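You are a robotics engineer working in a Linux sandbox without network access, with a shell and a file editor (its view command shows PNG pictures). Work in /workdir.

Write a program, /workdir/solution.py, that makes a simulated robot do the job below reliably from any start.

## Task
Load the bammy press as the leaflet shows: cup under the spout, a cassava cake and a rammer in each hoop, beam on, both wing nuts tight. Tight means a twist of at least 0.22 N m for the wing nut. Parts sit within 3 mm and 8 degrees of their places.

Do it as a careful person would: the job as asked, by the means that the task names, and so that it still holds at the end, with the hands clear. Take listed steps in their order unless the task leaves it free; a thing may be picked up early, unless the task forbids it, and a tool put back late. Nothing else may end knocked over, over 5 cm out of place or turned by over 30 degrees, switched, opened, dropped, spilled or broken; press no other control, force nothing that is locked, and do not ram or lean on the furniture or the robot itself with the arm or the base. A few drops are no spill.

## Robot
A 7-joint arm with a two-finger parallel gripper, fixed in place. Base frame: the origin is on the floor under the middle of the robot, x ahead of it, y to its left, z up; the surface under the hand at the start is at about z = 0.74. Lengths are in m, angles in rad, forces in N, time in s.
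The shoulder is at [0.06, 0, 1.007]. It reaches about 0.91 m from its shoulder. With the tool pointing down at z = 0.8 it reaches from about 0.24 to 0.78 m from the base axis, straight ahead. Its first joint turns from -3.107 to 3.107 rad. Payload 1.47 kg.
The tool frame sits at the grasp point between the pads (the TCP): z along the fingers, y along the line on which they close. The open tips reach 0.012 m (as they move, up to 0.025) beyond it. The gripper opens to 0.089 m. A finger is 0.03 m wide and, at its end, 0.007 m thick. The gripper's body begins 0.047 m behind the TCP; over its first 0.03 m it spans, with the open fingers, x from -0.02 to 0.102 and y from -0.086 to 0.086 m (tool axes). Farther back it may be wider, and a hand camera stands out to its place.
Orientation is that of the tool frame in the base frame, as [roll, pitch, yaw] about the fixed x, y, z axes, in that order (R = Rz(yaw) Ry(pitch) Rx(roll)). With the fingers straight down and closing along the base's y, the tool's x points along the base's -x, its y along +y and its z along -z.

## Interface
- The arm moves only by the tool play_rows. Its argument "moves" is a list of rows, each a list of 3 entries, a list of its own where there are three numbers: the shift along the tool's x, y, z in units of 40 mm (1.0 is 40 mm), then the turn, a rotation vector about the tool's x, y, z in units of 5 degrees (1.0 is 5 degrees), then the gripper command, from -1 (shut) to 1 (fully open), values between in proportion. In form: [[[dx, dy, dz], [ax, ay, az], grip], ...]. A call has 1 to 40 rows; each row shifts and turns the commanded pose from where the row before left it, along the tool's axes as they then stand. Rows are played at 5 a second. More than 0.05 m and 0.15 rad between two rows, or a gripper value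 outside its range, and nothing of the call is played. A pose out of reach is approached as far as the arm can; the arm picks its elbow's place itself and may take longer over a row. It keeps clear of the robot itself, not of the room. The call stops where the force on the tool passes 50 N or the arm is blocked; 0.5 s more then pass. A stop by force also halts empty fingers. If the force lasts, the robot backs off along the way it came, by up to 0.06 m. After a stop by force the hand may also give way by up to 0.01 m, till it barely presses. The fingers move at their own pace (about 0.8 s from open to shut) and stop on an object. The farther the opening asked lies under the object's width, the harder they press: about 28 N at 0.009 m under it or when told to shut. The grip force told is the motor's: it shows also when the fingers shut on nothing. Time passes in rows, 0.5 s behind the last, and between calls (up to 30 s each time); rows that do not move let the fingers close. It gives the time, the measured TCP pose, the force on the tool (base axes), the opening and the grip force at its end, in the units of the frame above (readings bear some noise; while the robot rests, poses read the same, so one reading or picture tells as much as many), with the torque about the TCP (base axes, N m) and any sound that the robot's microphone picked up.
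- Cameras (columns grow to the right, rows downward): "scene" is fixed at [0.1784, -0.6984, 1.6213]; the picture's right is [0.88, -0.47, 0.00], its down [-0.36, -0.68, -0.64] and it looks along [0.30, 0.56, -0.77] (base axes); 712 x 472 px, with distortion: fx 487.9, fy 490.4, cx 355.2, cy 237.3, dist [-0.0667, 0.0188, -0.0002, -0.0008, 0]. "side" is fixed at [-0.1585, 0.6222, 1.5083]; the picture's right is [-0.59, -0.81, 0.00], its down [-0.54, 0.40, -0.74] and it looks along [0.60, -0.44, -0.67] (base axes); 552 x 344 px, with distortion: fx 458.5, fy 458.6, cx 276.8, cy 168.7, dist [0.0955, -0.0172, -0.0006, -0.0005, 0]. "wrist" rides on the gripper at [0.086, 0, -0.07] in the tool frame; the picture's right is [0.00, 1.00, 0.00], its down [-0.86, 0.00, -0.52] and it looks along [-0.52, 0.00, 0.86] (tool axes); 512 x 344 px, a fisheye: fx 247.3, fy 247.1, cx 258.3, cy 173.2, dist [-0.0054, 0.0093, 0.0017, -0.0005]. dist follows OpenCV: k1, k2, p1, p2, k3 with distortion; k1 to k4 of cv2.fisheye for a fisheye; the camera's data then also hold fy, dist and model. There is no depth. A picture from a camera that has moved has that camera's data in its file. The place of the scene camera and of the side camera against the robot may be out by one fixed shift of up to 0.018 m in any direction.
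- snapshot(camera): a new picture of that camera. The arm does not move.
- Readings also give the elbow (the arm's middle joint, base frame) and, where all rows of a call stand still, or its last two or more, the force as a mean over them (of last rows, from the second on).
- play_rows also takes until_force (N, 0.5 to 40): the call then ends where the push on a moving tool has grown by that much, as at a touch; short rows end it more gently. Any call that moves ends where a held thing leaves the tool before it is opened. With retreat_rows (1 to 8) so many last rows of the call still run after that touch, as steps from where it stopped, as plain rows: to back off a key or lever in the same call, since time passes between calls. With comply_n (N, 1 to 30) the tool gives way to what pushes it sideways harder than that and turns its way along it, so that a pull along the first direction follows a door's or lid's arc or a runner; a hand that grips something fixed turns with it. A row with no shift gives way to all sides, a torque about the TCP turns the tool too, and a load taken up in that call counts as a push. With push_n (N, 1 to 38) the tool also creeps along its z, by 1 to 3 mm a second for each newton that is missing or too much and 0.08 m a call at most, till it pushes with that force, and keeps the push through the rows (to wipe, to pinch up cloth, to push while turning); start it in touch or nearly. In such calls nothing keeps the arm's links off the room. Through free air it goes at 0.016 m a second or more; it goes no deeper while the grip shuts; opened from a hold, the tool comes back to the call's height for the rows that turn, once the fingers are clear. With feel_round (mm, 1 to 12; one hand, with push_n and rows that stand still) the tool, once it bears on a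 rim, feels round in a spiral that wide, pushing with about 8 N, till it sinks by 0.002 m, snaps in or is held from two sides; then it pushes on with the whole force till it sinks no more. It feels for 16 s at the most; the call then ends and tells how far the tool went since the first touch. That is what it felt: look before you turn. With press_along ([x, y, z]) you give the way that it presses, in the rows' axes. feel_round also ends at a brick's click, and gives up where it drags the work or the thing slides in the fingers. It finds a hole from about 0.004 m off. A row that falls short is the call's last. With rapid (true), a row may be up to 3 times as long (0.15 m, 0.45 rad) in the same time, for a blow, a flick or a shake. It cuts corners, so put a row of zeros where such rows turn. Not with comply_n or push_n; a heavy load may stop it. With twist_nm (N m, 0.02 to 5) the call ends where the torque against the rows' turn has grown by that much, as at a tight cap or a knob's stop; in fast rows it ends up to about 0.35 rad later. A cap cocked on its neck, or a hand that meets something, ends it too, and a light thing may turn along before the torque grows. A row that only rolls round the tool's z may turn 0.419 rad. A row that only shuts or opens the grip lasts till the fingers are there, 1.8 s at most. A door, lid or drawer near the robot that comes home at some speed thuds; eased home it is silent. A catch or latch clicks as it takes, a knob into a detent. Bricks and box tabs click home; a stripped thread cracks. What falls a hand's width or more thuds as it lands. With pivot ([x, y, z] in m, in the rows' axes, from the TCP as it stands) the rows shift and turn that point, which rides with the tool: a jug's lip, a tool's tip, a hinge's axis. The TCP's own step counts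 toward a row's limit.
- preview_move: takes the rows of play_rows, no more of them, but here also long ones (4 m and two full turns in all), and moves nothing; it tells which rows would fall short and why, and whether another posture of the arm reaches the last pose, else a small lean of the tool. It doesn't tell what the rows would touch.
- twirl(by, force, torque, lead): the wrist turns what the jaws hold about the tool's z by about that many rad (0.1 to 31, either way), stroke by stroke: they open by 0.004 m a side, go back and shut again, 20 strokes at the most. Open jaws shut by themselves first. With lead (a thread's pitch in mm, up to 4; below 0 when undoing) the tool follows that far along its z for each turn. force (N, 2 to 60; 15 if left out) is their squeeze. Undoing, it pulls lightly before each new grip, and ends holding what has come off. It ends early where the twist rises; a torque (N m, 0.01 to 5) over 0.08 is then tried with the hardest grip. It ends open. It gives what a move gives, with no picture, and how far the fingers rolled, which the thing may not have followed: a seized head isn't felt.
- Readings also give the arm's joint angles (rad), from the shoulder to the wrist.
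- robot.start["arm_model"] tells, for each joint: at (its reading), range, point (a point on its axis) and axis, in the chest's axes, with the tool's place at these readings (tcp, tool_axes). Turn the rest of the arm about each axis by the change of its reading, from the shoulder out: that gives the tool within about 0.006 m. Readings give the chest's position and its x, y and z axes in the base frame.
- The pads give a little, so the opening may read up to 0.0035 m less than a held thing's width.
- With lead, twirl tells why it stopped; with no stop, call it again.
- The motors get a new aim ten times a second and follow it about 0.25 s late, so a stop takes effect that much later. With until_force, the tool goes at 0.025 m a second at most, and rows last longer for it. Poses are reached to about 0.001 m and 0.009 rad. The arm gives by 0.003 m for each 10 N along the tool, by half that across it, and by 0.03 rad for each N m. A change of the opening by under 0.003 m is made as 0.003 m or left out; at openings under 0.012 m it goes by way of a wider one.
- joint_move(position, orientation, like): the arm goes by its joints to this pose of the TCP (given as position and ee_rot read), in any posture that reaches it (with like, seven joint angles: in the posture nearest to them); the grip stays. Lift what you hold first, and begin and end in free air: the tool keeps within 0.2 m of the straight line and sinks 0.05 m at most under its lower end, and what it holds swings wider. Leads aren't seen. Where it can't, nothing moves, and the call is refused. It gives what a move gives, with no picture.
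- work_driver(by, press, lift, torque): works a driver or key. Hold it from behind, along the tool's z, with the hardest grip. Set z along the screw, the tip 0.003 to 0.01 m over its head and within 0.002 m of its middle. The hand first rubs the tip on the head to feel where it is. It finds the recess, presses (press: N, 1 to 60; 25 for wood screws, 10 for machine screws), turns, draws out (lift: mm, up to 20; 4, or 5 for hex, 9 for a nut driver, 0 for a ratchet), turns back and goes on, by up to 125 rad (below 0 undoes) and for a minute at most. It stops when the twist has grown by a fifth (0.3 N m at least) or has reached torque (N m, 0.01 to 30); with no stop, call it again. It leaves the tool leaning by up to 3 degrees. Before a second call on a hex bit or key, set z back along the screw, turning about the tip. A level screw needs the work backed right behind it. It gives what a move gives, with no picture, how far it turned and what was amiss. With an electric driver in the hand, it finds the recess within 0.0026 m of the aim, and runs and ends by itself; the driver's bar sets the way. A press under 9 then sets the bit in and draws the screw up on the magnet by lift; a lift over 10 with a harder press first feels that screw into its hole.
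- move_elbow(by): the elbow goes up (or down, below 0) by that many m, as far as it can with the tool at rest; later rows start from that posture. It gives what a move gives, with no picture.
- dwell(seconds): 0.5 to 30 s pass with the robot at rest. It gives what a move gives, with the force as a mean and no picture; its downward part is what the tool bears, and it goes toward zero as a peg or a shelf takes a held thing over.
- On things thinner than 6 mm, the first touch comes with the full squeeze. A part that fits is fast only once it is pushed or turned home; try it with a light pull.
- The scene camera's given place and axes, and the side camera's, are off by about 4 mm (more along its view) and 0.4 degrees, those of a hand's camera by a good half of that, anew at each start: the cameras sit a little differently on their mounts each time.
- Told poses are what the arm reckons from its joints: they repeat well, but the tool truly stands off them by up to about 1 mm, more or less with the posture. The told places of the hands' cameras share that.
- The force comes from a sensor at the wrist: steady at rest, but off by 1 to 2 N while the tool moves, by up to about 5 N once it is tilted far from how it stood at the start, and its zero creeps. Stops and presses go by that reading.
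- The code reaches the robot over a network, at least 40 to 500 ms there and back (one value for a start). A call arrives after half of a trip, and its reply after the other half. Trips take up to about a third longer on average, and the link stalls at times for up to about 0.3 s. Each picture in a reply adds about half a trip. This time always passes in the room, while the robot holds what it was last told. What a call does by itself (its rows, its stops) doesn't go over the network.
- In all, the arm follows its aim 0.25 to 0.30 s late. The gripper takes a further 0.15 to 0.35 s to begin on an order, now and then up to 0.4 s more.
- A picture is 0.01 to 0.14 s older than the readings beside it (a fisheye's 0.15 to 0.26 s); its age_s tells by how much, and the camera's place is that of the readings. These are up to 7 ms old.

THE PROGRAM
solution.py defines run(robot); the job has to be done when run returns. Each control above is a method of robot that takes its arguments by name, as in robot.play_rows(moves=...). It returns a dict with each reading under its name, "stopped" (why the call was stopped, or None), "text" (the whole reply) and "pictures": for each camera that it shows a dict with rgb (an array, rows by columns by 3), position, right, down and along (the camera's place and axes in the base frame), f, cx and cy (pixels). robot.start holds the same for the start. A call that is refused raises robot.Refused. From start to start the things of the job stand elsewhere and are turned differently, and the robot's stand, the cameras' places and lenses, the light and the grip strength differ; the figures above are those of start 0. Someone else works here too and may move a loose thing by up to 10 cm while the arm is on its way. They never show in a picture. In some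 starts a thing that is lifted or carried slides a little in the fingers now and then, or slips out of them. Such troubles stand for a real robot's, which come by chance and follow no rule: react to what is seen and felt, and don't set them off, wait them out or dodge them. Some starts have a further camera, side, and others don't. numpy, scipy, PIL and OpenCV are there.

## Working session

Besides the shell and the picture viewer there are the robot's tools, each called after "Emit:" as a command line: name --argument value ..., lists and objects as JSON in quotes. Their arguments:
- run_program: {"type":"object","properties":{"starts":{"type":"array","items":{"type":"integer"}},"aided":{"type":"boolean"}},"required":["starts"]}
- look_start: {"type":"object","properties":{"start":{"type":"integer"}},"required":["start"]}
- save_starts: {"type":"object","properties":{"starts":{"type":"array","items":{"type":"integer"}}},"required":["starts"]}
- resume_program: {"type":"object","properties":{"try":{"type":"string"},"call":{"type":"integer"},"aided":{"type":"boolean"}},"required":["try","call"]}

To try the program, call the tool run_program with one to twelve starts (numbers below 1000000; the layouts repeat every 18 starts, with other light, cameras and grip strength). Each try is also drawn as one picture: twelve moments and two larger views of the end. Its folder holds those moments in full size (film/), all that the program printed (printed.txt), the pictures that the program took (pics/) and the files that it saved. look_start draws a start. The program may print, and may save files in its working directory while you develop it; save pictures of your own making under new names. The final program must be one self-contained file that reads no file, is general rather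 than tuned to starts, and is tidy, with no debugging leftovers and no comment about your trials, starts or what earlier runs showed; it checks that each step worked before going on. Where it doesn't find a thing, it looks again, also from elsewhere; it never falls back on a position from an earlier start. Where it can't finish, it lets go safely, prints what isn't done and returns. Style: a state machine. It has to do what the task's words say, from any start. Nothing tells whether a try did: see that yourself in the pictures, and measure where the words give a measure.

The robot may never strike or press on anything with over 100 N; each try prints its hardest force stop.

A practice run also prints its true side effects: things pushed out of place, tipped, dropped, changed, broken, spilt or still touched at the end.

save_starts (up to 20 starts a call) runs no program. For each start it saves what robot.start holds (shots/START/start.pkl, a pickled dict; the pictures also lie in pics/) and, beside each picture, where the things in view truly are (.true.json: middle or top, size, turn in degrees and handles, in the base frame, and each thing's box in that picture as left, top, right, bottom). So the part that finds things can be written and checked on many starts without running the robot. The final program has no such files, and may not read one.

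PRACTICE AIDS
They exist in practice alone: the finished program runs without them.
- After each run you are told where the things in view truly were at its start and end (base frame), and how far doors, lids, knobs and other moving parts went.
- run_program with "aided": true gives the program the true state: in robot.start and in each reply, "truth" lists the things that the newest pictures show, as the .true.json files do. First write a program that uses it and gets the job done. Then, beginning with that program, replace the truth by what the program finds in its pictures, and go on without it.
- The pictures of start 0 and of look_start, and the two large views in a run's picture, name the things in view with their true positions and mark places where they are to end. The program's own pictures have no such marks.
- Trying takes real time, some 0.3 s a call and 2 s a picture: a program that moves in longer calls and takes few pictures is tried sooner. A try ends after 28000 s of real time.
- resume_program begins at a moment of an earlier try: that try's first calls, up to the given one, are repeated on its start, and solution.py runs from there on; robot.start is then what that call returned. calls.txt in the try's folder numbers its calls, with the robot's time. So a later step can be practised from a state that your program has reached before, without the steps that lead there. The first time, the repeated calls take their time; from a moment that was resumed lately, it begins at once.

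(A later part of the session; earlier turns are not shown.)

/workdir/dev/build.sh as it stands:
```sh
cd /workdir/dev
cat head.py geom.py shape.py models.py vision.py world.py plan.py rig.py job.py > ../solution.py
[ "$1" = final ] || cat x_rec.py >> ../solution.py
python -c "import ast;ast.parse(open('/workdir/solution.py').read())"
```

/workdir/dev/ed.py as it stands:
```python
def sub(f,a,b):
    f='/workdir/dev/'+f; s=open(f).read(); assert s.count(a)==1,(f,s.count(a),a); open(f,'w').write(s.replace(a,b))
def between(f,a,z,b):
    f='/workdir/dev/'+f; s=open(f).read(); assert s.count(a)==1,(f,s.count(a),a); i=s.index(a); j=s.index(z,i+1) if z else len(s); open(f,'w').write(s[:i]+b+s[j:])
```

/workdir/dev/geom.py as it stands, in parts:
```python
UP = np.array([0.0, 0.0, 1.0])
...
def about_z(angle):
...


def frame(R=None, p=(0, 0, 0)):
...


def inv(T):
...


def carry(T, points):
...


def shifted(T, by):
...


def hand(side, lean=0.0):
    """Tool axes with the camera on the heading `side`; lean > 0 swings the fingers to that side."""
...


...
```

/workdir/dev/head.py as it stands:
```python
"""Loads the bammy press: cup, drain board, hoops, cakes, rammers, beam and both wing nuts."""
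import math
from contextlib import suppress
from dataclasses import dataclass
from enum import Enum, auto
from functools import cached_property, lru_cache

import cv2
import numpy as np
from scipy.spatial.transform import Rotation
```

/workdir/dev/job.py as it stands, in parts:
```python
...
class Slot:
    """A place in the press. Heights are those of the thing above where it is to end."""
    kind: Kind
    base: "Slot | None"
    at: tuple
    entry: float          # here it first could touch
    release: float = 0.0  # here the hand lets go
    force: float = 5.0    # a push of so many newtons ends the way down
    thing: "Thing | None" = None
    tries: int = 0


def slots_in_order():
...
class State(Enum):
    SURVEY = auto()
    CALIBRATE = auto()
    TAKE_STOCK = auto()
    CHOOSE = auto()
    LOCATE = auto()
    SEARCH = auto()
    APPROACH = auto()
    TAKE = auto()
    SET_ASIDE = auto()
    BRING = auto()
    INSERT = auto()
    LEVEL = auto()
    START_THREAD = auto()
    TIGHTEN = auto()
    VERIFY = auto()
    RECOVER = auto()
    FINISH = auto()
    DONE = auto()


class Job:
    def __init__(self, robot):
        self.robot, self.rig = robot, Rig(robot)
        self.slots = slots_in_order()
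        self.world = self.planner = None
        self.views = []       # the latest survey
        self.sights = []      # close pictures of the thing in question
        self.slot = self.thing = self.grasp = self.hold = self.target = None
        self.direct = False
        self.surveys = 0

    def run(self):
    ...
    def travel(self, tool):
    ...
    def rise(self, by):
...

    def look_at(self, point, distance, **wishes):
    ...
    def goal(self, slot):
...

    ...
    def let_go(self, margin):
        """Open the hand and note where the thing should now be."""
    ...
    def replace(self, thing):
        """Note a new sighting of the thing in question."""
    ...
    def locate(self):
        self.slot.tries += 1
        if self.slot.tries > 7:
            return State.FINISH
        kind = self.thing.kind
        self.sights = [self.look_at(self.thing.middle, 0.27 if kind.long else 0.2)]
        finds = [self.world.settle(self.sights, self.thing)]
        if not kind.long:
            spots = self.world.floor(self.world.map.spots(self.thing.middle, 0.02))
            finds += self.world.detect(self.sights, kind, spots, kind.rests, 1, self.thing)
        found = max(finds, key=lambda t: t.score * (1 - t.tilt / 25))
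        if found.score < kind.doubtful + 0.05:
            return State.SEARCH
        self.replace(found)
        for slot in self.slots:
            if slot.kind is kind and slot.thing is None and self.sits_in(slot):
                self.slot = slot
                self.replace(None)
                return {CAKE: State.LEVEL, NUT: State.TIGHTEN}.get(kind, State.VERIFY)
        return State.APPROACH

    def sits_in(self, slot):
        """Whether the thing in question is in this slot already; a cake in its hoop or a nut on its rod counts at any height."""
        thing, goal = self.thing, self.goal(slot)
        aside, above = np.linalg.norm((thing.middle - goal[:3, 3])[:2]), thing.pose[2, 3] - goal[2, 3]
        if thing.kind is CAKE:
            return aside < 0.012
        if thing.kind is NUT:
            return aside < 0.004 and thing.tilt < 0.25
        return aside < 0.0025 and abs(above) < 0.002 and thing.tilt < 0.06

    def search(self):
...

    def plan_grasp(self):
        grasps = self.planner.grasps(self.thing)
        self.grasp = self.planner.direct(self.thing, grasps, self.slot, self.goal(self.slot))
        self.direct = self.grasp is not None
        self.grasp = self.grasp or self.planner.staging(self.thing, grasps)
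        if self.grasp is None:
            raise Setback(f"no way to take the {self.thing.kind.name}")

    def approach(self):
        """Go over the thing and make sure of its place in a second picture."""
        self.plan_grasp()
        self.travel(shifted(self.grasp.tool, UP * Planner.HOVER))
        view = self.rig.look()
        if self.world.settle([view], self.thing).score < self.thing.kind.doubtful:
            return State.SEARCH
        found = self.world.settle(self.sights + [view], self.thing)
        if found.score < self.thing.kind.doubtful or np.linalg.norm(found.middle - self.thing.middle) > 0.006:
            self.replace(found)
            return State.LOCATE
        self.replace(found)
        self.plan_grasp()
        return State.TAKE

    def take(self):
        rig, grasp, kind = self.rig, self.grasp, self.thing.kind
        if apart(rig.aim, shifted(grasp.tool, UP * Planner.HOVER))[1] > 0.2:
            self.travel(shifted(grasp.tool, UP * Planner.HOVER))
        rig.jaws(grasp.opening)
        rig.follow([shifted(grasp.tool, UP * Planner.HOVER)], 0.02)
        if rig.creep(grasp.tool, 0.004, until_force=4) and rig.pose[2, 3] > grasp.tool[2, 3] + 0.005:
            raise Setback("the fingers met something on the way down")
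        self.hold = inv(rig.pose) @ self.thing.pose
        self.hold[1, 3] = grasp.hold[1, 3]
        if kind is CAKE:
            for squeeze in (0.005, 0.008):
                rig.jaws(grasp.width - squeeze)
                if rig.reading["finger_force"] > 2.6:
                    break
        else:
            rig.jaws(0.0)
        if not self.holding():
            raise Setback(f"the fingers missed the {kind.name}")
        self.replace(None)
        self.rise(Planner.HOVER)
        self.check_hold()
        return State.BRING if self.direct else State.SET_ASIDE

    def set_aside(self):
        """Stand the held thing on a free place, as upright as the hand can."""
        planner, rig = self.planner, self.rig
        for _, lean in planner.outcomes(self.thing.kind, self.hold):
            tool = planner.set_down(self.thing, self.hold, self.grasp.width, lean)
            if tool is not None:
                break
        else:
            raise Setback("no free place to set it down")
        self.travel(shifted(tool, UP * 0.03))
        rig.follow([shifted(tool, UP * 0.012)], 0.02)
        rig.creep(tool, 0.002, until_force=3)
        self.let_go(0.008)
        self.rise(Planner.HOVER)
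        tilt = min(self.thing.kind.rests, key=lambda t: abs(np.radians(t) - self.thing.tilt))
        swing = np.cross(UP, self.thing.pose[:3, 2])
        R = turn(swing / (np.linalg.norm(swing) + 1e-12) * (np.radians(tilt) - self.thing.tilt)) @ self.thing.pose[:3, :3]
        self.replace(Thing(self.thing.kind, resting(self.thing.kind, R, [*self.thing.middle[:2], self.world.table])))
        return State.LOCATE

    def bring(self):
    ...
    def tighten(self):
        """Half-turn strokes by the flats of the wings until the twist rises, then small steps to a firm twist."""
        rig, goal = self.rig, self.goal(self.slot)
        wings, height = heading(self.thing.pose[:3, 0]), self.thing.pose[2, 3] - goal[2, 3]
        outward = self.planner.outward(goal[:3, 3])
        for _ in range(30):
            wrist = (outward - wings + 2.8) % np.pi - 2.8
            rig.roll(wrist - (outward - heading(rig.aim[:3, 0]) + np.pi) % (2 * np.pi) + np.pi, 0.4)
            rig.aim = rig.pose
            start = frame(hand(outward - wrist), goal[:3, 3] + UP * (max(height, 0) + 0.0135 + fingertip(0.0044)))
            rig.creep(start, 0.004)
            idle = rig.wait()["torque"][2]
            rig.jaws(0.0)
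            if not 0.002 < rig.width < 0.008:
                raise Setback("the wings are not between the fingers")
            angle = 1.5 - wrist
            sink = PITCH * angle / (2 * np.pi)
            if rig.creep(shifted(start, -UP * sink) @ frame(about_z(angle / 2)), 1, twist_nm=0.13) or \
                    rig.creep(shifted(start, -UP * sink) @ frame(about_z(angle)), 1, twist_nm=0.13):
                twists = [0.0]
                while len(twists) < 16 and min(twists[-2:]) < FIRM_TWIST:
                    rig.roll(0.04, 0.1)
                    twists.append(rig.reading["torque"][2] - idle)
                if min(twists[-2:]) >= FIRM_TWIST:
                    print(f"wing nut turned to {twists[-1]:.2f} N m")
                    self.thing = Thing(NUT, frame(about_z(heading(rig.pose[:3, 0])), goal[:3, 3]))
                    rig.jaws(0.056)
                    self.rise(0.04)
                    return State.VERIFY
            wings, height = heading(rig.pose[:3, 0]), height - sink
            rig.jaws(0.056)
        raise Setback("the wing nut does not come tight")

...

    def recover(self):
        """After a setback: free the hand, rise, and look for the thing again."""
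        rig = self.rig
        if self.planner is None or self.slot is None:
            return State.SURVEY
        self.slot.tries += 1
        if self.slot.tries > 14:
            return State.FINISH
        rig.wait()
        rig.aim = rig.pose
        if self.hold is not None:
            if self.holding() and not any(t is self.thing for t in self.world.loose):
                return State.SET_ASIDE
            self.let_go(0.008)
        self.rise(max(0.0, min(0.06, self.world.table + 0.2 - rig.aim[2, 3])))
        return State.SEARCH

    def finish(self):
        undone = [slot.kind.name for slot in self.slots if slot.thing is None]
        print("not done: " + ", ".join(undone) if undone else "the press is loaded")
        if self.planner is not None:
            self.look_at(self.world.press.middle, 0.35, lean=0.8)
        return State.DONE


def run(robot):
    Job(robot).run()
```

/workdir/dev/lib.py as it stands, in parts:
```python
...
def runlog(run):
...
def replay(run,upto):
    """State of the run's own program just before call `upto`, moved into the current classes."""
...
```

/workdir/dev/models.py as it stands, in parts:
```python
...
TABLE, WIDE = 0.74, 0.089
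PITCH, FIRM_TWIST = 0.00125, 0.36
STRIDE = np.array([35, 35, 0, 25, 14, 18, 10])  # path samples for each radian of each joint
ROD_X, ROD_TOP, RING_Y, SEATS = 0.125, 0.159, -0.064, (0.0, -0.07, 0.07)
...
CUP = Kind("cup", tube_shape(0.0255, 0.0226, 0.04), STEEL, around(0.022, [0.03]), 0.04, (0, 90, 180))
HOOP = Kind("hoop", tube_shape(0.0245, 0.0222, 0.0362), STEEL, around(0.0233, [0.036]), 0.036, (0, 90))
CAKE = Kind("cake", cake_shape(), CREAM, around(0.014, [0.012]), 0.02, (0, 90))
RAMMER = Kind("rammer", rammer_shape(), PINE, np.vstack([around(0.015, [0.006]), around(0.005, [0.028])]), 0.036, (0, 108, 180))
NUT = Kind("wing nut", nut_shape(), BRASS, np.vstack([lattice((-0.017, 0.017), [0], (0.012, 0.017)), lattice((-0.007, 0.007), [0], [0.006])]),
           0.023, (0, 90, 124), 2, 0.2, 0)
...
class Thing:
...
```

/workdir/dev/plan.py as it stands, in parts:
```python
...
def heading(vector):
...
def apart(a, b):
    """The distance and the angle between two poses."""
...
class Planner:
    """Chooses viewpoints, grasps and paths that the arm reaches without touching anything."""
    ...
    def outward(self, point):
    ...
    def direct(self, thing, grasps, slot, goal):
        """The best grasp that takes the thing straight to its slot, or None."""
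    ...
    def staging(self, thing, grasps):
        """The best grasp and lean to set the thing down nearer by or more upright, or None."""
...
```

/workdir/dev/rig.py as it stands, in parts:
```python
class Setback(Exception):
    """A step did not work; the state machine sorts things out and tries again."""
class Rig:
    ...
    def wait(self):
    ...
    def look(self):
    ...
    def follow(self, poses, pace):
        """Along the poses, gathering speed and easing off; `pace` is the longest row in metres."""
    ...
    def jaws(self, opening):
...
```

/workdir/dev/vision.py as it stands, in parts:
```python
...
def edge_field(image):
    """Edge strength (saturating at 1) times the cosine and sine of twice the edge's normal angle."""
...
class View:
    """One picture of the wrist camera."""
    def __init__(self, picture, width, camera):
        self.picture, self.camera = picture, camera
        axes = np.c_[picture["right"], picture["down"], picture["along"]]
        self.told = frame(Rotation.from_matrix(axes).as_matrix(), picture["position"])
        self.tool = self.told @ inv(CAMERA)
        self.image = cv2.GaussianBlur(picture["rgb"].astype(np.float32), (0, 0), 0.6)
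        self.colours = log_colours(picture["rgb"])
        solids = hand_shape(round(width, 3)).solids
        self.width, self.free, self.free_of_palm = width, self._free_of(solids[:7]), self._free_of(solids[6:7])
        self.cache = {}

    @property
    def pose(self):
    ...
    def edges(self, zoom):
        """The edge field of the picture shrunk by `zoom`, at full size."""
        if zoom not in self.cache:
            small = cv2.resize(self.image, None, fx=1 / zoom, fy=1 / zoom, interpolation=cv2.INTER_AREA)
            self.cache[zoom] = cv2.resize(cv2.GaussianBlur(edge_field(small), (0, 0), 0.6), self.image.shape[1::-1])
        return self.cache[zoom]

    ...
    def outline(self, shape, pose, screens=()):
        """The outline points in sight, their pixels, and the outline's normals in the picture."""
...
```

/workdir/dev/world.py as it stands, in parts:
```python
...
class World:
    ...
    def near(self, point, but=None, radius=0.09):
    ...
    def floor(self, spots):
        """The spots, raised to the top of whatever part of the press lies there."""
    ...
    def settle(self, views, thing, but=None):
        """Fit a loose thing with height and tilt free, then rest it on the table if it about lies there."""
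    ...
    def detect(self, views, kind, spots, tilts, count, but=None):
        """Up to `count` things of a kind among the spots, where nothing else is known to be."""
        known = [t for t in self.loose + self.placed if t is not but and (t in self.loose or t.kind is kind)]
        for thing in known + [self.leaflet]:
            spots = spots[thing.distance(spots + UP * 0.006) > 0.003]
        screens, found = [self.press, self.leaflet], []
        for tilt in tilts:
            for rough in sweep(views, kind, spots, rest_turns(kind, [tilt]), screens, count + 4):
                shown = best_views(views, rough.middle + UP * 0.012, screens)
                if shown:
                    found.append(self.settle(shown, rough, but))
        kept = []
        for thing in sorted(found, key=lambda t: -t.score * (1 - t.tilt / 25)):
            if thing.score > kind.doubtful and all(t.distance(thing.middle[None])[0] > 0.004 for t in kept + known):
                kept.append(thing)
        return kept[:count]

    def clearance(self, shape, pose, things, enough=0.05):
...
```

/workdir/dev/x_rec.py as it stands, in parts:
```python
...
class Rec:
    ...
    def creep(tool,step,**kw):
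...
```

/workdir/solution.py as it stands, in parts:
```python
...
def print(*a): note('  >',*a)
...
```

```bash
cd /workdir; cut -c1-190 runs/018_start1/trace.txt
```

```text
0 p1 locate->APPROACH 0s beam [ 310.6 -163.6  748.6] tilt 0 sc 0.88 | true-est [ 0.2 -0.2  0.8] tilt 0
4 p2 approach->TAKE 1s beam [ 310.3 -163.6  748.6] tilt 0 sc 0.80 | true-est [ 0.6 -0.1  0.8] tilt 0 style (0, 0) cost 0.2 direct True
    p3 hold moved [-0.   0.2 -1.4] mm [0.  0.1 0. ] deg e0.80  0 sc 0.78 | true-est [ 0.  -0.2 -0.9] tilt 0
7 p3 take->BRING 0s w 0.0301 f 28.2
    p4 hold moved [-0.   0.  -0.2] mm [ 0.  0. -0.] deg e0.68  0 sc 0.50 | true-est [-0.3  1.6 -0.7] tilt 0
    stop {'until_force': 8} short by 4.2 F [0.0, 0.1, 0.3] M [0.15, 0.06, 0.05]
16 p4 insert->VERIFY 0s 
  > beam in place
23 p5 verify->CHOOSE 0s beam [495.9  48.7 877.6] tilt 0 sc 0.68 | true-est [0.  1.6 0.8] tilt 0 off goal [ 0.2  0.5 -0. ]
27 p6 locate->APPROACH 0s wing nut [ 671.1 -285.8  747.9] tilt 90 sc 0.51 | true-est [1.7 1.1 0.6] tilt 90
30 p7 approach->TAKE 1s wing nut [ 671.2 -285.7  747.9] tilt 90 sc 0.39 | true-est [1.6 1.  0.5] tilt 90 style (-20, 0) cost 3.5 direct False
    p8 hold moved [0.6 0.2 0.1] mm [-0.  0.  0.] deg e0.47  90 sc 0.08 | true-est [1.5 1.2 1.5] tilt 90
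33 p8 take->SET_ASIDE 0s w 0.0459 f 28.5
    stop {'until_force': 3} short by 0.3 F [1.4, -0.1, 1.0] M [0.02, 0.13, -0.1]
40 p8 set_aside->LOCATE 0s 
46 p9 locate->APPROACH 0s wing nut [ 563.  -255.2  750.1] tilt 0 sc 0.66 | true-est [0.9 1.4 0.3] tilt 0
50 p10 approach->TAKE 1s wing nut [ 563.1 -255.1  750.1] tilt 0 sc 0.56 | true-est [0.8 1.4 0.3] tilt 0 style (0, 0) cost 0.0 direct True
    p11 hold moved [-0.5  0.2  0.9] mm [ 0. -0. -0.] deg e0.65  0 sc 0.20 | true-est [1.4 1.5 0.9] tilt 0
53 p11 take->BRING 0s w 0.0459 f 28.0
    p12 hold moved [ 0.8  0.  -0.8] mm [ 0.   0.4 -0. ] deg e0.65  1 sc 0.27 | true-est [0.5 0.4 0.2] tilt 0
    stop {'until_force': 3} short by 3.3 F [0.7, 0.7, 0.6] M [-0.03, 0.04, 0.03]
62 p12 insert->START_THREAD 0s 
    stop {'until_force': 7} short by -6.0 F [0.3, 0.0, -0.2] M [0.02, 0.04, -0.02]
66 p12 start_thread->TIGHTEN 0s 
    stop {'twist_nm': 0.13} short by 0.2 F [1.0, 1.0, 0.4] M [0.13, 0.01, -0.1]
  > wing nut turned to 0.42 N m
70 p12 tighten->VERIFY 0s 
  > wing nut in place
152 p13 verify->CHOOSE 0s wing nut [496.2 173.  899.1] tilt 0 sc 0.48 | true-est [-0.2  1.2  0.4] tilt 0 off goal [ 0.3 -0.2  0. ]
156 p14 locate->APPROACH 0s wing nut [ 672.5 -377.1  747.9] tilt 90 sc 0.41 | true-est [1.5 1.3 0.6] tilt 90
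159 p15 approach->TAKE 0s wing nut [ 673.1 -376.3  747.9] tilt 90 sc 0.45 | true-est [1.1 0.5 0.6] tilt 90 style (-20, 0) cost 2.4 direct False
    p16 hold moved [ 0.2  0.1 -0.6] mm [-0. -0.  0.] deg e0.51  90 sc 0.33 | true-est [2.3 0.4 0.8] tilt 90
162 p16 take->SET_ASIDE 0s w 0.0459 f 27.5
    stop {'until_force': 3} short by 1.0 F [1.3, -0.1, 0.3] M [-0.01, 0.02, -0.09]
169 p16 set_aside->LOCATE 0s 
175 p17 locate->APPROACH 0s wing nut [ 563.4 -254.9  750.1] tilt 0 sc 0.67 | true-est [1.8 1.1 0.4] tilt 0
179 p18 approach->TAKE 0s wing nut [ 563.4 -254.9  750.1] tilt 0 sc 0.56 | true-est [1.6 1.1 0.4] tilt 0 style (0, 0) cost 0.0 direct True
    p19 hold moved [-0.3  0.2  0.9] mm [ 0.   1.1 -0. ] deg e0.65  1 sc 0.21 | true-est [1.1 1.5 1.7] tilt 0
182 p19 take->BRING 0s w 0.0459 f 27.5
    p20 hold moved [ 0.7  0.  -0.7] mm [ 0.  -0.1 -0. ] deg e0.66  0 sc 0.22 | true-est [0.5 0.9 0.5] tilt 1
    stop {'until_force': 3} short by 3.0 F [0.1, 0.3, 0.6] M [-0.03, 0.02, 0.03]
190 p20 insert->START_THREAD 0s 
    stop {'until_force': 7} short by -6.0 F [-0.1, 0.4, -0.4] M [-0.05, -0.03, -0.03]
194 p20 start_thread->TIGHTEN 0s 
    stop {'twist_nm': 0.13} short by 0.4 F [-0.7, -0.2, 1.5] M [-0.01, 0.23, -0.15]
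  > wing nut turned to 0.42 N m
198 p20 tighten->VERIFY 0s 
  > wing nut in place
280 p21 verify->CHOOSE 0s wing nut [495.6 -76.8 899.1] tilt 0 sc 0.38 | true-est [0.4 0.9 0.4] tilt 0 off goal [0.2 0.1 0. ]
284 p21 choose->FINISH 0s 
  > the press is loaded
284 p22 finish->DONE 0s 
```

View /workdir/runs/018_start1/film.png

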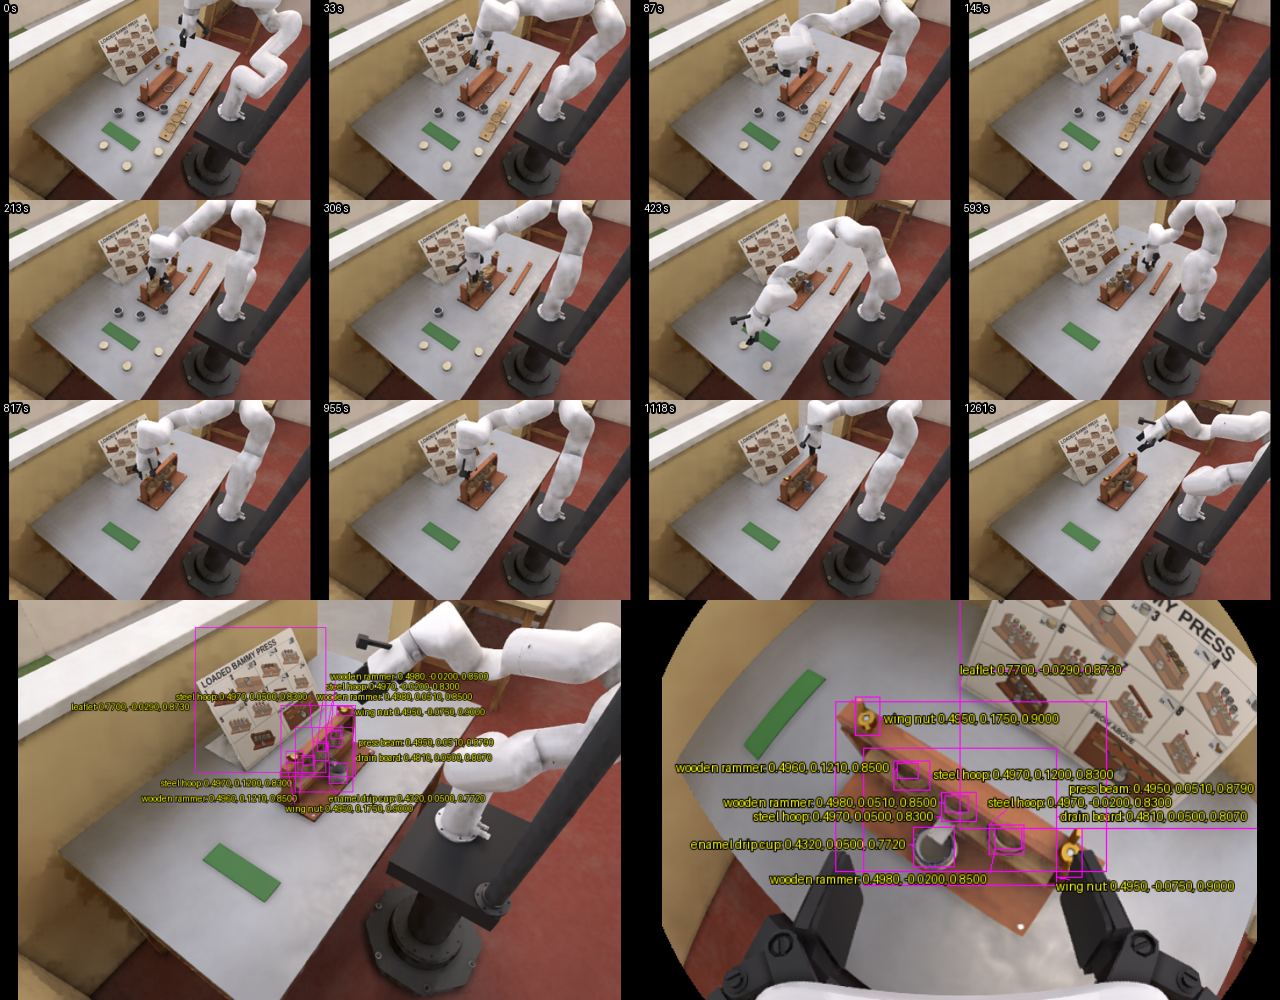

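```bash
cd /workdir; ls -l --time-style=full-iso solution.py runs/018_start1 runs/017_start*/film.png runs/017_start*/solution.py | cut -c24-120; cat runs/018_start1/printed.txt | tail -n 5; cd dev; cat > x_t.py <<'E'
from lib import *
start,log,pics=runlog('018_start1')
for n in list(range(60,90))+list(range(130,153)):
    name,kw,r=log[n]
    c=[t for t in r.get('truth') or [] if 'nut' in t['name'] and t['centre'][2]>0.85]
    print(n,name,len(kw.get('moves',[])),r.get('clock'),r.get('position'),r.get('joint angles') and r['joint angles'][6],r.get('width'),r.get('wrist_force'),r.get('torque'),(r.get('stopped') or '')[:20],[(t['centre'][2],t.get('turn',t.get('yaw'))) for t in c])
print(c)
E
python3 x_t.py
```

```text
t 1539251 1970-01-01 00:00:00.000000000 +0000 runs/017_start1/film.png
t   79511 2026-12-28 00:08:17.269722477 +0000 runs/017_start1/solution.py
t 1581736 1970-01-01 00:00:00.000000000 +0000 runs/017_start2/film.png
t   79511 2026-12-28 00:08:17.197370331 +0000 runs/017_start2/solution.py
t 1600799 1970-01-01 00:00:00.000000000 +0000 runs/017_start3/film.png
t   79511 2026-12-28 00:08:17.393046609 +0000 runs/017_start3/solution.py
t  395707 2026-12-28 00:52:11.400714110 +0000 solution.py



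t    13317 1970-01-01 00:00:00.000000000 +0000 calls.txt
t     4096 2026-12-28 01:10:33.544269496 +0000 film
t  1546287 1970-01-01 00:00:00.000000000 +0000 film.png
t       30 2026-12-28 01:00:33.922966887 +0000 from.pkl
t 13083940 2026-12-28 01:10:01.040268308 +0000 log.pkl
t     4096 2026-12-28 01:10:01.018283736 +0000 pics
t       28 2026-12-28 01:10:01.040268308 +0000 printed.txt
t   395707 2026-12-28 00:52:56.903132548 +0000 solution.py
t     3876 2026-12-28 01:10:01.035960765 +0000 trace.txt
['  > the press is loaded']
60 play_rows 40 793.7 [0.5078, 0.1563, 1.0] -2.11 0.0459 [0.5, 0.2, 0.0] [-0.02, 0.06, 0.01]  [(0.978, -130.0)]
61 play_rows 5 795.5 [0.4952, 0.1747, 0.9522] -2.22 0.0459 [0.5, 0.3, 0.1] [-0.06, 0.08, 0.01]  [(0.931, -120.0)]
62 dwell 0 796.9 [0.4953, 0.1745, 0.9525] -2.22 0.0459 [0.4, 0.1, 0.1] [-0.01, 0.05, 0.01]  [(0.931, -120.0)]
63 snapshot 0 None None None None None None  [(0.931, -120.0)]
64 play_rows 2 798.6 [0.4945, 0.1738, 0.9365] -2.217 0.0459 [0.3, 0.1, 0.2] [-0.01, 0.04, 0.01]  [(0.915, -120.0)]
65 play_rows 7 800.6 [0.4948, 0.174, 0.9294] -2.21 0.0459 [0.7, 0.7, 0.6] [-0.03, 0.04, 0.03] stopped in row 7: th [(0.908, -120.0)]
66 play_rows 37 808.9 [0.4949, 0.1737, 0.9284] 2.581 0.0459 [-1.2, 0.0, 5.3] [0.0, 0.1, 0.04]  [(0.907, -36.0)]
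67 play_rows 7 811.1 [0.4949, 0.1737, 0.9284] 2.581 0.0459 [0.3, 0.0, -0.2] [0.02, 0.04, -0.02] stopped in row 7: th [(0.907, -36.0)]
68 play_rows 1 812.0 [0.4949, 0.1737, 0.9284] 2.581 0.0459 [0.6, 0.3, 0.2] [-0.05, 0.07, -0.01]  [(0.907, -36.0)]
69 play_rows 1 813.4 [0.4949, 0.1737, 0.9284] 2.581 0.0583 [0.6, -0.1, 0.4] [0.01, 0.1, 0.01]  [(0.907, -36.0)]
70 play_rows 12 816.6 [0.4951, 0.1737, 0.9284] -2.14 0.0583 [0.6, 0.1, 0.3] [-0.01, 0.09, 0.02]  [(0.907, -36.0)]
71 play_rows 2 817.8 [0.4948, 0.174, 0.9331] -2.114 0.0583 [0.4, 0.7, 0.2] [-0.11, 0.05, 0.0]  [(0.907, -36.0)]
72 dwell 0 819.0 [0.4946, 0.1739, 0.933] -2.114 0.0583 [0.4, 0.7, 0.2] [-0.1, 0.04, 0.01]  [(0.907, -36.0)]
73 play_rows 1 821.0 [0.4948, 0.1741, 0.933] -2.114 0.0043 [1.6, 1.4, 0.1] [-0.03, 0.06, 0.0]  [(0.907, -36.0)]
74 play_rows 13 824.4 [0.4953, 0.1742, 0.9326] -0.288 0.0043 [0.7, 0.0, 2.1] [0.0, 0.06, 0.05]  [(0.907, -140.0)]
75 play_rows 13 827.8 [0.495, 0.174, 0.9323] 1.518 0.0043 [0.4, 0.2, 0.6] [-0.03, 0.03, 0.03]  [(0.906, 116.0)]
76 play_rows 1 829.3 [0.4949, 0.174, 0.9322] 1.518 0.0561 [0.5, 0.2, 0.4] [-0.02, 0.07, 0.0]  [(0.906, 116.0)]
77 play_rows 8 831.7 [0.4945, 0.1737, 0.9322] -1.62 0.0561 [0.3, -0.2, 0.0] [0.03, 0.05, 0.0]  [(0.906, 116.0)]
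78 play_rows 1 832.7 [0.4953, 0.1745, 0.9322] -1.618 0.0561 [0.5, 0.2, 0.0] [-0.03, 0.06, 0.02]  [(0.906, 116.0)]
79 dwell 0 833.9 [0.4951, 0.1743, 0.9321] -1.62 0.0561 [0.5, 0.3, 0.0] [-0.05, 0.07, 0.01]  [(0.906, 116.0)]
80 play_rows 1 835.7 [0.495, 0.1742, 0.9321] -1.62 0.0043 [0.1, -0.1, 0.0] [-0.05, 0.12, 0.01]  [(0.906, 116.0)]
81 play_rows 12 838.9 [0.4951, 0.1741, 0.9318] -0.054 0.0043 [0.1, -0.5, 2.6] [-0.01, 0.1, 0.04]  [(0.906, 26.0)]
82 play_rows 12 842.1 [0.4952, 0.1743, 0.9313] 1.513 0.0043 [0.4, 0.0, 0.0] [-0.03, 0.08, 0.05]  [(0.906, -64.0)]
83 play_rows 1 843.9 [0.4952, 0.1744, 0.9313] 1.513 0.0555 [0.5, 0.3, 0.0] [-0.03, 0.07, 0.01]  [(0.906, -64.0)]
84 play_rows 8 846.2 [0.4951, 0.1748, 0.9313] -1.625 0.0555 [0.4, -0.1, 0.1] [0.04, 0.06, 0.01]  [(0.906, -64.0)]
85 play_rows 1 847.2 [0.4947, 0.1739, 0.9313] -1.625 0.0555 [0.2, 0.1, 0.0] [-0.01, 0.02, 0.0]  [(0.906, -64.0)]
86 dwell 0 848.4 [0.4947, 0.1739, 0.9313] -1.625 0.0555 [0.2, 0.1, -0.1] [-0.01, 0.03, 0.01]  [(0.906, -64.0)]
87 play_rows 1 850.2 [0.4952, 0.1742, 0.9314] -1.623 0.0043 [3.0, 1.3, -0.1] [0.03, 0.04, 0.0]  [(0.906, -64.0)]
88 play_rows 12 854.6 [0.495, 0.1743, 0.9311] -0.056 0.0043 [-0.7, -0.4, 3.1] [0.01, 0.0, 0.05]  [(0.905, -154.0)]
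89 play_rows 12 857.8 [0.4951, 0.1745, 0.9308] 1.511 0.0043 [1.5, 3.8, 0.7] [0.01, -0.01, 0.05]  [(0.905, 116.0)]
130 play_rows 12 943.8 [0.495, 0.1741, 0.928] -0.051 0.0043 [2.7, 1.4, 1.3] [-0.07, 0.11, 0.05]  [(0.901, -154.0)]
131 play_rows 12 947.0 [0.4949, 0.1739, 0.9276] 1.508 0.0043 [4.0, 1.7, 0.1] [0.03, 0.03, 0.05]  [(0.901, 116.0)]
132 play_rows 1 948.7 [0.4944, 0.1736, 0.927] 1.511 0.0555 [0.1, 0.0, -0.1] [0.0, 0.01, 0.02]  [(0.901, 116.0)]
133 play_rows 8 951.1 [0.4944, 0.1736, 0.927] -1.627 0.0555 [0.4, 0.2, -0.5] [-0.02, 0.05, 0.01]  [(0.901, 116.0)]
134 play_rows 1 952.1 [0.4957, 0.1745, 0.9285] -1.623 0.0555 [-0.1, 0.3, -0.3] [-0.03, -0.02, 0.0]  [(0.901, 116.0)]
135 dwell 0 953.4 [0.4956, 0.1744, 0.9282] -1.623 0.0555 [-0.1, 0.3, -0.1] [-0.04, -0.02, 0.01]  [(0.901, 116.0)]
136 play_rows 1 955.1 [0.4953, 0.1742, 0.9281] -1.623 0.0043 [0.0, 0.2, -0.3] [-0.03, 0.03, 0.01]  [(0.901, 115.0)]
137 play_rows 12 959.5 [0.4955, 0.1739, 0.9276] -0.056 0.0043 [-0.1, 0.1, 2.7] [-0.03, 0.07, 0.05]  [(0.901, 26.0)]
138 play_rows 12 962.7 [0.4954, 0.1736, 0.9273] 1.513 0.0043 [-0.6, 0.3, 2.8] [-0.05, -0.01, 0.04]  [(0.901, -64.0)]
139 play_rows 1 964.3 [0.4948, 0.1736, 0.9265] 1.51 0.0564 [0.3, 0.0, 0.0] [0.0, 0.04, 0.02]  [(0.901, -65.0)]
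140 play_rows 8 966.7 [0.4947, 0.1737, 0.9263] -1.628 0.0564 [0.1, 0.1, -0.1] [-0.02, 0.01, 0.01]  [(0.901, -65.0)]
141 play_rows 1 967.7 [0.4956, 0.1744, 0.9267] -1.614 0.0564 [0.0, -0.2, 0.0] [0.05, -0.01, 0.01]  [(0.901, -65.0)]
142 dwell 0 969.0 [0.4956, 0.1743, 0.9265] -1.614 0.0564 [0.1, -0.2, 0.2] [0.03, 0.0, 0.0]  [(0.901, -65.0)]
143 play_rows 1 970.7 [0.4951, 0.174, 0.9265] -1.614 0.0043 [-2.1, -1.0, 0.2] [0.01, 0.04, 0.01]  [(0.901, -65.0)]
144 play_rows 12 973.0 [0.4952, 0.174, 0.9264] -0.768 0.0043 [1.0, 1.0, 0.4] [0.13, 0.01, -0.1] stopped in row 8: th [(0.9, -114.0)]
145 play_rows 1 974.0 [0.4952, 0.174, 0.9264] -0.742 0.0043 [-0.2, -1.0, 0.9] [-0.2, 0.13, 0.13]  [(0.9, -115.0)]
146 play_rows 1 975.2 [0.4952, 0.174, 0.9264] -0.702 0.0043 [0.7, 0.5, 0.1] [0.2, -0.12, 0.34]  [(0.9, -117.0)]
147 play_rows 1 976.1 [0.4951, 0.174, 0.9264] -0.663 0.0047 [0.1, -0.2, 0.6] [-0.35, 0.19, 0.33]  [(0.9, -119.0)]
148 play_rows 1 977.1 [0.4951, 0.174, 0.9264] -0.625 0.0047 [-0.5, -1.0, 1.3] [-0.23, 0.13, 0.36]  [(0.9, -121.0)]
149 play_rows 1 978.1 [0.4951, 0.174, 0.9264] -0.588 0.0047 [-0.5, -0.9, 1.5] [-0.32, 0.18, 0.42]  [(0.9, -123.0)]
150 play_rows 1 979.9 [0.4952, 0.1739, 0.9264] -0.571 0.0561 [0.1, 0.3, 0.1] [-0.04, 0.0, 0.01]  [(0.9, -123.0)]
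151 play_rows 4 981.5 [0.495, 0.174, 0.9663] -0.578 0.0561 [0.3, 0.2, -0.2] [-0.02, 0.02, 0.02]  [(0.9, -123.0)]
152 play_rows 10 984.4 [0.4606, 0.16, 0.9953] -0.161 0.0561 [0.8, 0.2, -0.2] [-0.04, 0.13, -0.02]  [(0.9, -123.0)]
[{'name': 'wing nut', 'centre': [0.495, 0.175, 0.9], 'size': [0.046, 0.019, 0.023], 'yaw': -123.0, 'tilt': 0, 'foot_top_z': [0.889, 0.912]}]
```

```bash
cd /workdir/dev; ls -l --time-style=full-iso ../runs/017_start*/log.pkl | cut -c24-120; cat > x_e.py <<'E'
from ed import *
sub('head.py','from dataclasses','from copy import copy\nfrom dataclasses')
sub('vision.py','''        self.cache = {}

''','''        self.cache, self.unclaimed = {}, np.full(self.free.shape, np.inf)

    def without(self, things):
        """This view with the outlines of known things rubbed out, so that they are not taken for something else."""
        blank = np.ones(self.free.shape, np.uint8)
        for thing in things:
            points, uv, normals = self.outline(thing.kind.shape, thing.pose)
            length = thing.kind.shape.pitch * self.picture["f"] / np.linalg.norm(points - self.eye, axis=1, keepdims=True)
            half = normals[:, ::-1] * [1, -1] * length / 2
            cv2.polylines(blank, list(np.rint(np.stack([uv - half, uv + half], 1)).astype(np.int32)), False, 0)
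        view = copy(self)
        view.cache, view.unclaimed = {}, cv2.distanceTransform(blank, cv2.DIST_L2, 3)
        return view

''')
sub('vision.py','''            self.cache[zoom] = cv2.resize(cv2.GaussianBlur(edge_field(small), (0, 0), 0.6), self.image.shape[1::-1])
''','''            field = cv2.resize(cv2.GaussianBlur(edge_field(small), (0, 0), 0.6), self.image.shape[1::-1])
            self.cache[zoom] = field * (self.unclaimed > 0.5 + zoom)[..., None]
''')
sub('world.py','''        screens, found = [self.press, self.leaflet], []
''','''        screens, found = [self.press, self.leaflet], []
        views = [view.without(self.placed) for view in views]
''')
E
python3 x_e.py; cat > x_t.py <<'E'
from lib import *
for run,n,idx,kind in (('017_start2',285,(58,59,60),CAKE),('017_start2',336,(70,71,72),CAKE),('017_start3',402,(88,89,90),RAMMER),('017_start3',588,(131,132,133),RAMMER)):
    job,log,pics=replay(run,n+1); w=job.world
    V=[View(pics[i]['pic'],pics[i]['width'],job.rig.camera) for i in idx]
    w.loose=[t for t in w.loose if t is not job.thing]
    spots=w.floor(w.map.spots(w.press.middle,0.2))
    for k in (kind,CUP,HOOP,NUT):
        t0=time.time()
        d0=k.doubtful; object.__setattr__(k,'doubtful',0.1)
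        f=w.detect(V,k,spots,k.rests,3); object.__setattr__(k,'doubtful',d0)
        print(run,k.name,'%.1fs'%(time.time()-t0),[((carry(inv(w.press.pose),t.middle)*1000).round(),round(np.degrees(t.tilt)),round(t.score,2)) for t in f])
E
python3 x_t.py
```

```text
t 44016548 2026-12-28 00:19:55.896158473 +0000 ../runs/017_start1/log.pkl
t 51054983 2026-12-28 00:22:00.560163029 +0000 ../runs/017_start2/log.pkl
t 87782814 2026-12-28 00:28:10.512176551 +0000 ../runs/017_start3/log.pkl
017_start2 cake 1.9s [(array([72.,  2., 82.]), 1, np.float64(0.21))]
017_start2 cup 11.4s []
017_start2 hoop 9.6s [(array([157., -63.,  37.]), 91, np.float64(0.18))]
017_start2 wing nut 1.3s []
017_start2 cake 2.6s [(array([70., -1., 82.]), 2, np.float64(0.19))]
017_start2 cup 11.8s [(array([ 73., 117.,  20.]), 180, np.float64(0.15))]
017_start2 hoop 10.4s [(array([ 72., 118.,  18.]), 0, np.float64(0.15)), (array([-158.,  -64.,   37.]), 91, np.float64(0.16)), (array([106.,  63.,  24.]), 90, np.float64(0.11))]
017_start2 wing nut 1.6s []
017_start3 rammer 2.5s []
017_start3 cup 8.9s []
017_start3 hoop 8.6s [(array([-160.,    8.,   24.]), 90, np.float64(0.52)), (array([-163.,  -18.,  152.]), 90, np.float64(0.2)), (array([160.,   0., 153.]), 88, np.float64(0.16))]
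017_start3 wing nut 2.3s []
017_start3 rammer 2.9s []
017_start3 cup 10.5s []
017_start3 hoop 8.8s [(array([160.,   6., 151.]), 91, np.float64(0.16)), (array([-9., 71., 24.]), 90, np.float64(0.12)), (array([54., 71., 24.]), 90, np.float64(0.11))]
017_start3 wing nut 3.2s []
```

```bash
cd /workdir/dev; cat > x_e.py <<'E'
from ed import *
sub('world.py','view.without(self.placed)','view.without([self.press] + self.placed)')
sub('world.py','''            if thing.score > kind.doubtful and all(''','''            possible = kind.order or self.clearance(kind.shape, thing.pose, screens) > -0.004
            if possible and thing.score > kind.doubtful and all(''')
sub('job.py','''        if self.slot.tries > 7:
''','''        if self.slot.tries > MOST_TRIES:
''')
sub('models.py','PITCH, FIRM_TWIST = 0.00125, 0.36\n','PITCH, FIRM_TWIST, MOST_TRIES = 0.00125, 0.36, 16\n')
sub('job.py','''        return aside < 0.0025 and abs(above) < 0.002 and thing.tilt < 0.06
''','''        if thing.kind is RAMMER:
            return aside < 0.004 and abs(above) < 0.004 and thing.tilt < 0.12
        return aside < 0.0025 and abs(above) < 0.002 and thing.tilt < 0.06
''')
between('job.py','    def plan_grasp(self):','    def take(self):','''    def plan_grasp(self):
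        grasps, wanted = self.planner.grasps(self.thing), self.thing.kind is self.slot.kind
        self.grasp = self.planner.direct(self.thing, grasps, self.slot, self.goal(self.slot)) if wanted else None
        self.direct = self.grasp is not None
        self.grasp = self.grasp or self.planner.staging(self.thing, grasps)
        return self.grasp is not None

    def approach(self):
        """Go over the thing and make sure of its place in a second picture."""
        if not self.plan_grasp():
            return State.MAKE_ROOM
        self.travel(shifted(self.grasp.tool, UP * Planner.HOVER))
        view = self.rig.look()
        if self.world.settle([view], self.thing).score < self.thing.kind.doubtful:
            return State.SEARCH
        found = self.world.settle(self.sights + [view], self.thing)
        moved = np.linalg.norm(found.middle - self.thing.middle)
        self.replace(found)
        if found.score < self.thing.kind.doubtful or moved > 0.006:
            return State.LOCATE
        return State.TAKE if self.plan_grasp() else State.MAKE_ROOM

    def make_room(self):
        """The fingers do not get at the thing: turn to the nearest loose thing first."""
        neighbours = [t for t in self.world.near(self.thing.middle, self.thing, self.thing.kind.shape.size + 0.06) if t in self.world.loose]
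        if not neighbours:
            raise Setback(f"no way to take the {self.thing.kind.name}")
        neighbours.sort(key=lambda t: self.world.clearance(t.kind.shape, t.pose, [self.thing], 0.2))
        self.thing = neighbours[self.slot.tries // 4 % len(neighbours)]
        return State.LOCATE

''')
sub('job.py','''    TAKE = auto()
''','''    MAKE_ROOM = auto()
    TAKE = auto()
''')
sub('job.py','''        self.travel(shifted(tool, UP * 0.03))
        rig.follow([shifted(tool, UP * 0.012)], 0.02)
        rig.creep''','''        self.travel(shifted(tool, UP * 0.025))
        rig.creep''')
sub('job.py','''self.world.table])))
        return State.LOCATE
''','''self.world.table])))
        return State.LOCATE if self.thing.kind is self.slot.kind else State.CHOOSE
''')
sub('job.py','''            if not 0.002 < rig.width < 0.008:
                raise Setback("the wings are not between the fingers")
''','''            if not 0.002 < rig.width < 0.008:
                height, misses = height + (0.003 if rig.width > 0.005 else -0.003), misses + 1
                rig.jaws(0.056)
                if misses > 3:
                    raise Setback("the wings are not between the fingers")
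                continue
''')
sub('job.py','''        outward = self.planner.outward(goal[:3, 3])
        for _ in range(30):
''','''        outward, misses = self.planner.outward(goal[:3, 3]), 0
        if apart(rig.aim, goal)[0] > 0.06:
            rig.jaws(0.056)
            self.travel(frame(hand(outward - (outward - wings + 2.8) % np.pi + 2.8), goal[:3, 3] + UP * 0.07))
        for _ in range(30):
''')
sub('job.py','''            wings, height = heading(rig.pose[:3, 0]), height - sink
''','''            wings, height = heading(rig.pose[:3, 0]), max(0.0, height - sink)
            self.thing = Thing(NUT, frame(about_z(wings), goal[:3, 3] + UP * height))
''')
between('job.py','    def recover(self):','def run(robot)','''    def recover(self):
        """After a setback: free the hand, rise, and look for the thing again."""
        rig = self.rig
        self.setbacks += 1
        if self.setbacks > 2 * MOST_TRIES:
            return State.FINISH
        rig.wait()
        rig.aim = rig.pose
        if self.slot is None:
            return State.SURVEY
        self.slot.setbacks += 1
        lifted = self.hold is not None and self.thing not in self.world.loose
        if lifted and rig.width > 0.003 and rig.reading["finger_force"] > 0.8:
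            return State.SET_ASIDE
        if self.hold is not None:
            self.world.loose = [t for t in self.world.loose if t is not self.thing]
            self.let_go(0.008)
        elif rig.width > 0.003 and rig.reading["finger_force"] > 8:
            rig.jaws(0.056)
        self.rise(np.clip(self.world.table + 0.2 - rig.aim[2, 3], 0.03, 0.06))
        if lifted:
            return State.SEARCH
        return State.LOCATE if self.slot.setbacks % 2 else State.SURVEY

    def finish(self):
        rig = self.rig
        undone = [slot.kind.name for slot in self.slots if slot.thing is None]
        print("not done: " + ", ".join(undone) if undone else "the press is loaded")
        if self.hold is not None:
            with suppress(Setback):
                rig.creep(shifted(rig.aim, UP * (self.world.table - rig.aim[2, 3])), 0.003, until_force=3)
            self.let_go(0.008)
            self.rise(0.05)
        if self.planner is not None:
            self.look_at(self.world.press.middle, 0.35, lean=0.8)
        return State.DONE


''')
sub('job.py','''        self.surveys = 0
''','''        self.surveys = self.setbacks = 0
''')
sub('job.py','''    tries: int = 0
''','''    tries: int = 0
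    setbacks: int = 0
''')
E
python3 x_e.py; sh build.sh; sed -n '/def tighten/,/def verify/p' job.py
```

```text
    def tighten(self):
        """Half-turn strokes by the flats of the wings until the twist rises, then small steps to a firm twist."""
        rig, goal = self.rig, self.goal(self.slot)
        wings, height = heading(self.thing.pose[:3, 0]), self.thing.pose[2, 3] - goal[2, 3]
        outward, misses = self.planner.outward(goal[:3, 3]), 0
        if apart(rig.aim, goal)[0] > 0.06:
            rig.jaws(0.056)
            self.travel(frame(hand(outward - (outward - wings + 2.8) % np.pi + 2.8), goal[:3, 3] + UP * 0.07))
        for _ in range(30):
            wrist = (outward - wings + 2.8) % np.pi - 2.8
            rig.roll(wrist - (outward - heading(rig.aim[:3, 0]) + np.pi) % (2 * np.pi) + np.pi, 0.4)
            rig.aim = rig.pose
            start = frame(hand(outward - wrist), goal[:3, 3] + UP * (max(height, 0) + 0.0135 + fingertip(0.0044)))
            rig.creep(start, 0.004)
            idle = rig.wait()["torque"][2]
            rig.jaws(0.0)
            if not 0.002 < rig.width < 0.008:
                height, misses = height + (0.003 if rig.width > 0.005 else -0.003), misses + 1
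                rig.jaws(0.056)
                if misses > 3:
                    raise Setback("the wings are not between the fingers")
                continue
            angle = 1.5 - wrist
            sink = PITCH * angle / (2 * np.pi)
            if rig.creep(shifted(start, -UP * sink) @ frame(about_z(angle / 2)), 1, twist_nm=0.13) or \
                    rig.creep(shifted(start, -UP * sink) @ frame(about_z(angle)), 1, twist_nm=0.13):
                twists = [0.0]
                while len(twists) < 16 and min(twists[-2:]) < FIRM_TWIST:
                    rig.roll(0.04, 0.1)
                    twists.append(rig.reading["torque"][2] - idle)
                if min(twists[-2:]) >= FIRM_TWIST:
                    print(f"wing nut turned to {twists[-1]:.2f} N m")
                    self.thing = Thing(NUT, frame(about_z(heading(rig.pose[:3, 0])), goal[:3, 3]))
                    rig.jaws(0.056)
                    self.rise(0.04)
                    return State.VERIFY
            wings, height = heading(rig.pose[:3, 0]), max(0.0, height - sink)
            self.thing = Thing(NUT, frame(about_z(wings), goal[:3, 3] + UP * height))
            rig.jaws(0.056)
        raise Setback("the wing nut does not come tight")

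    def verify(self):
```

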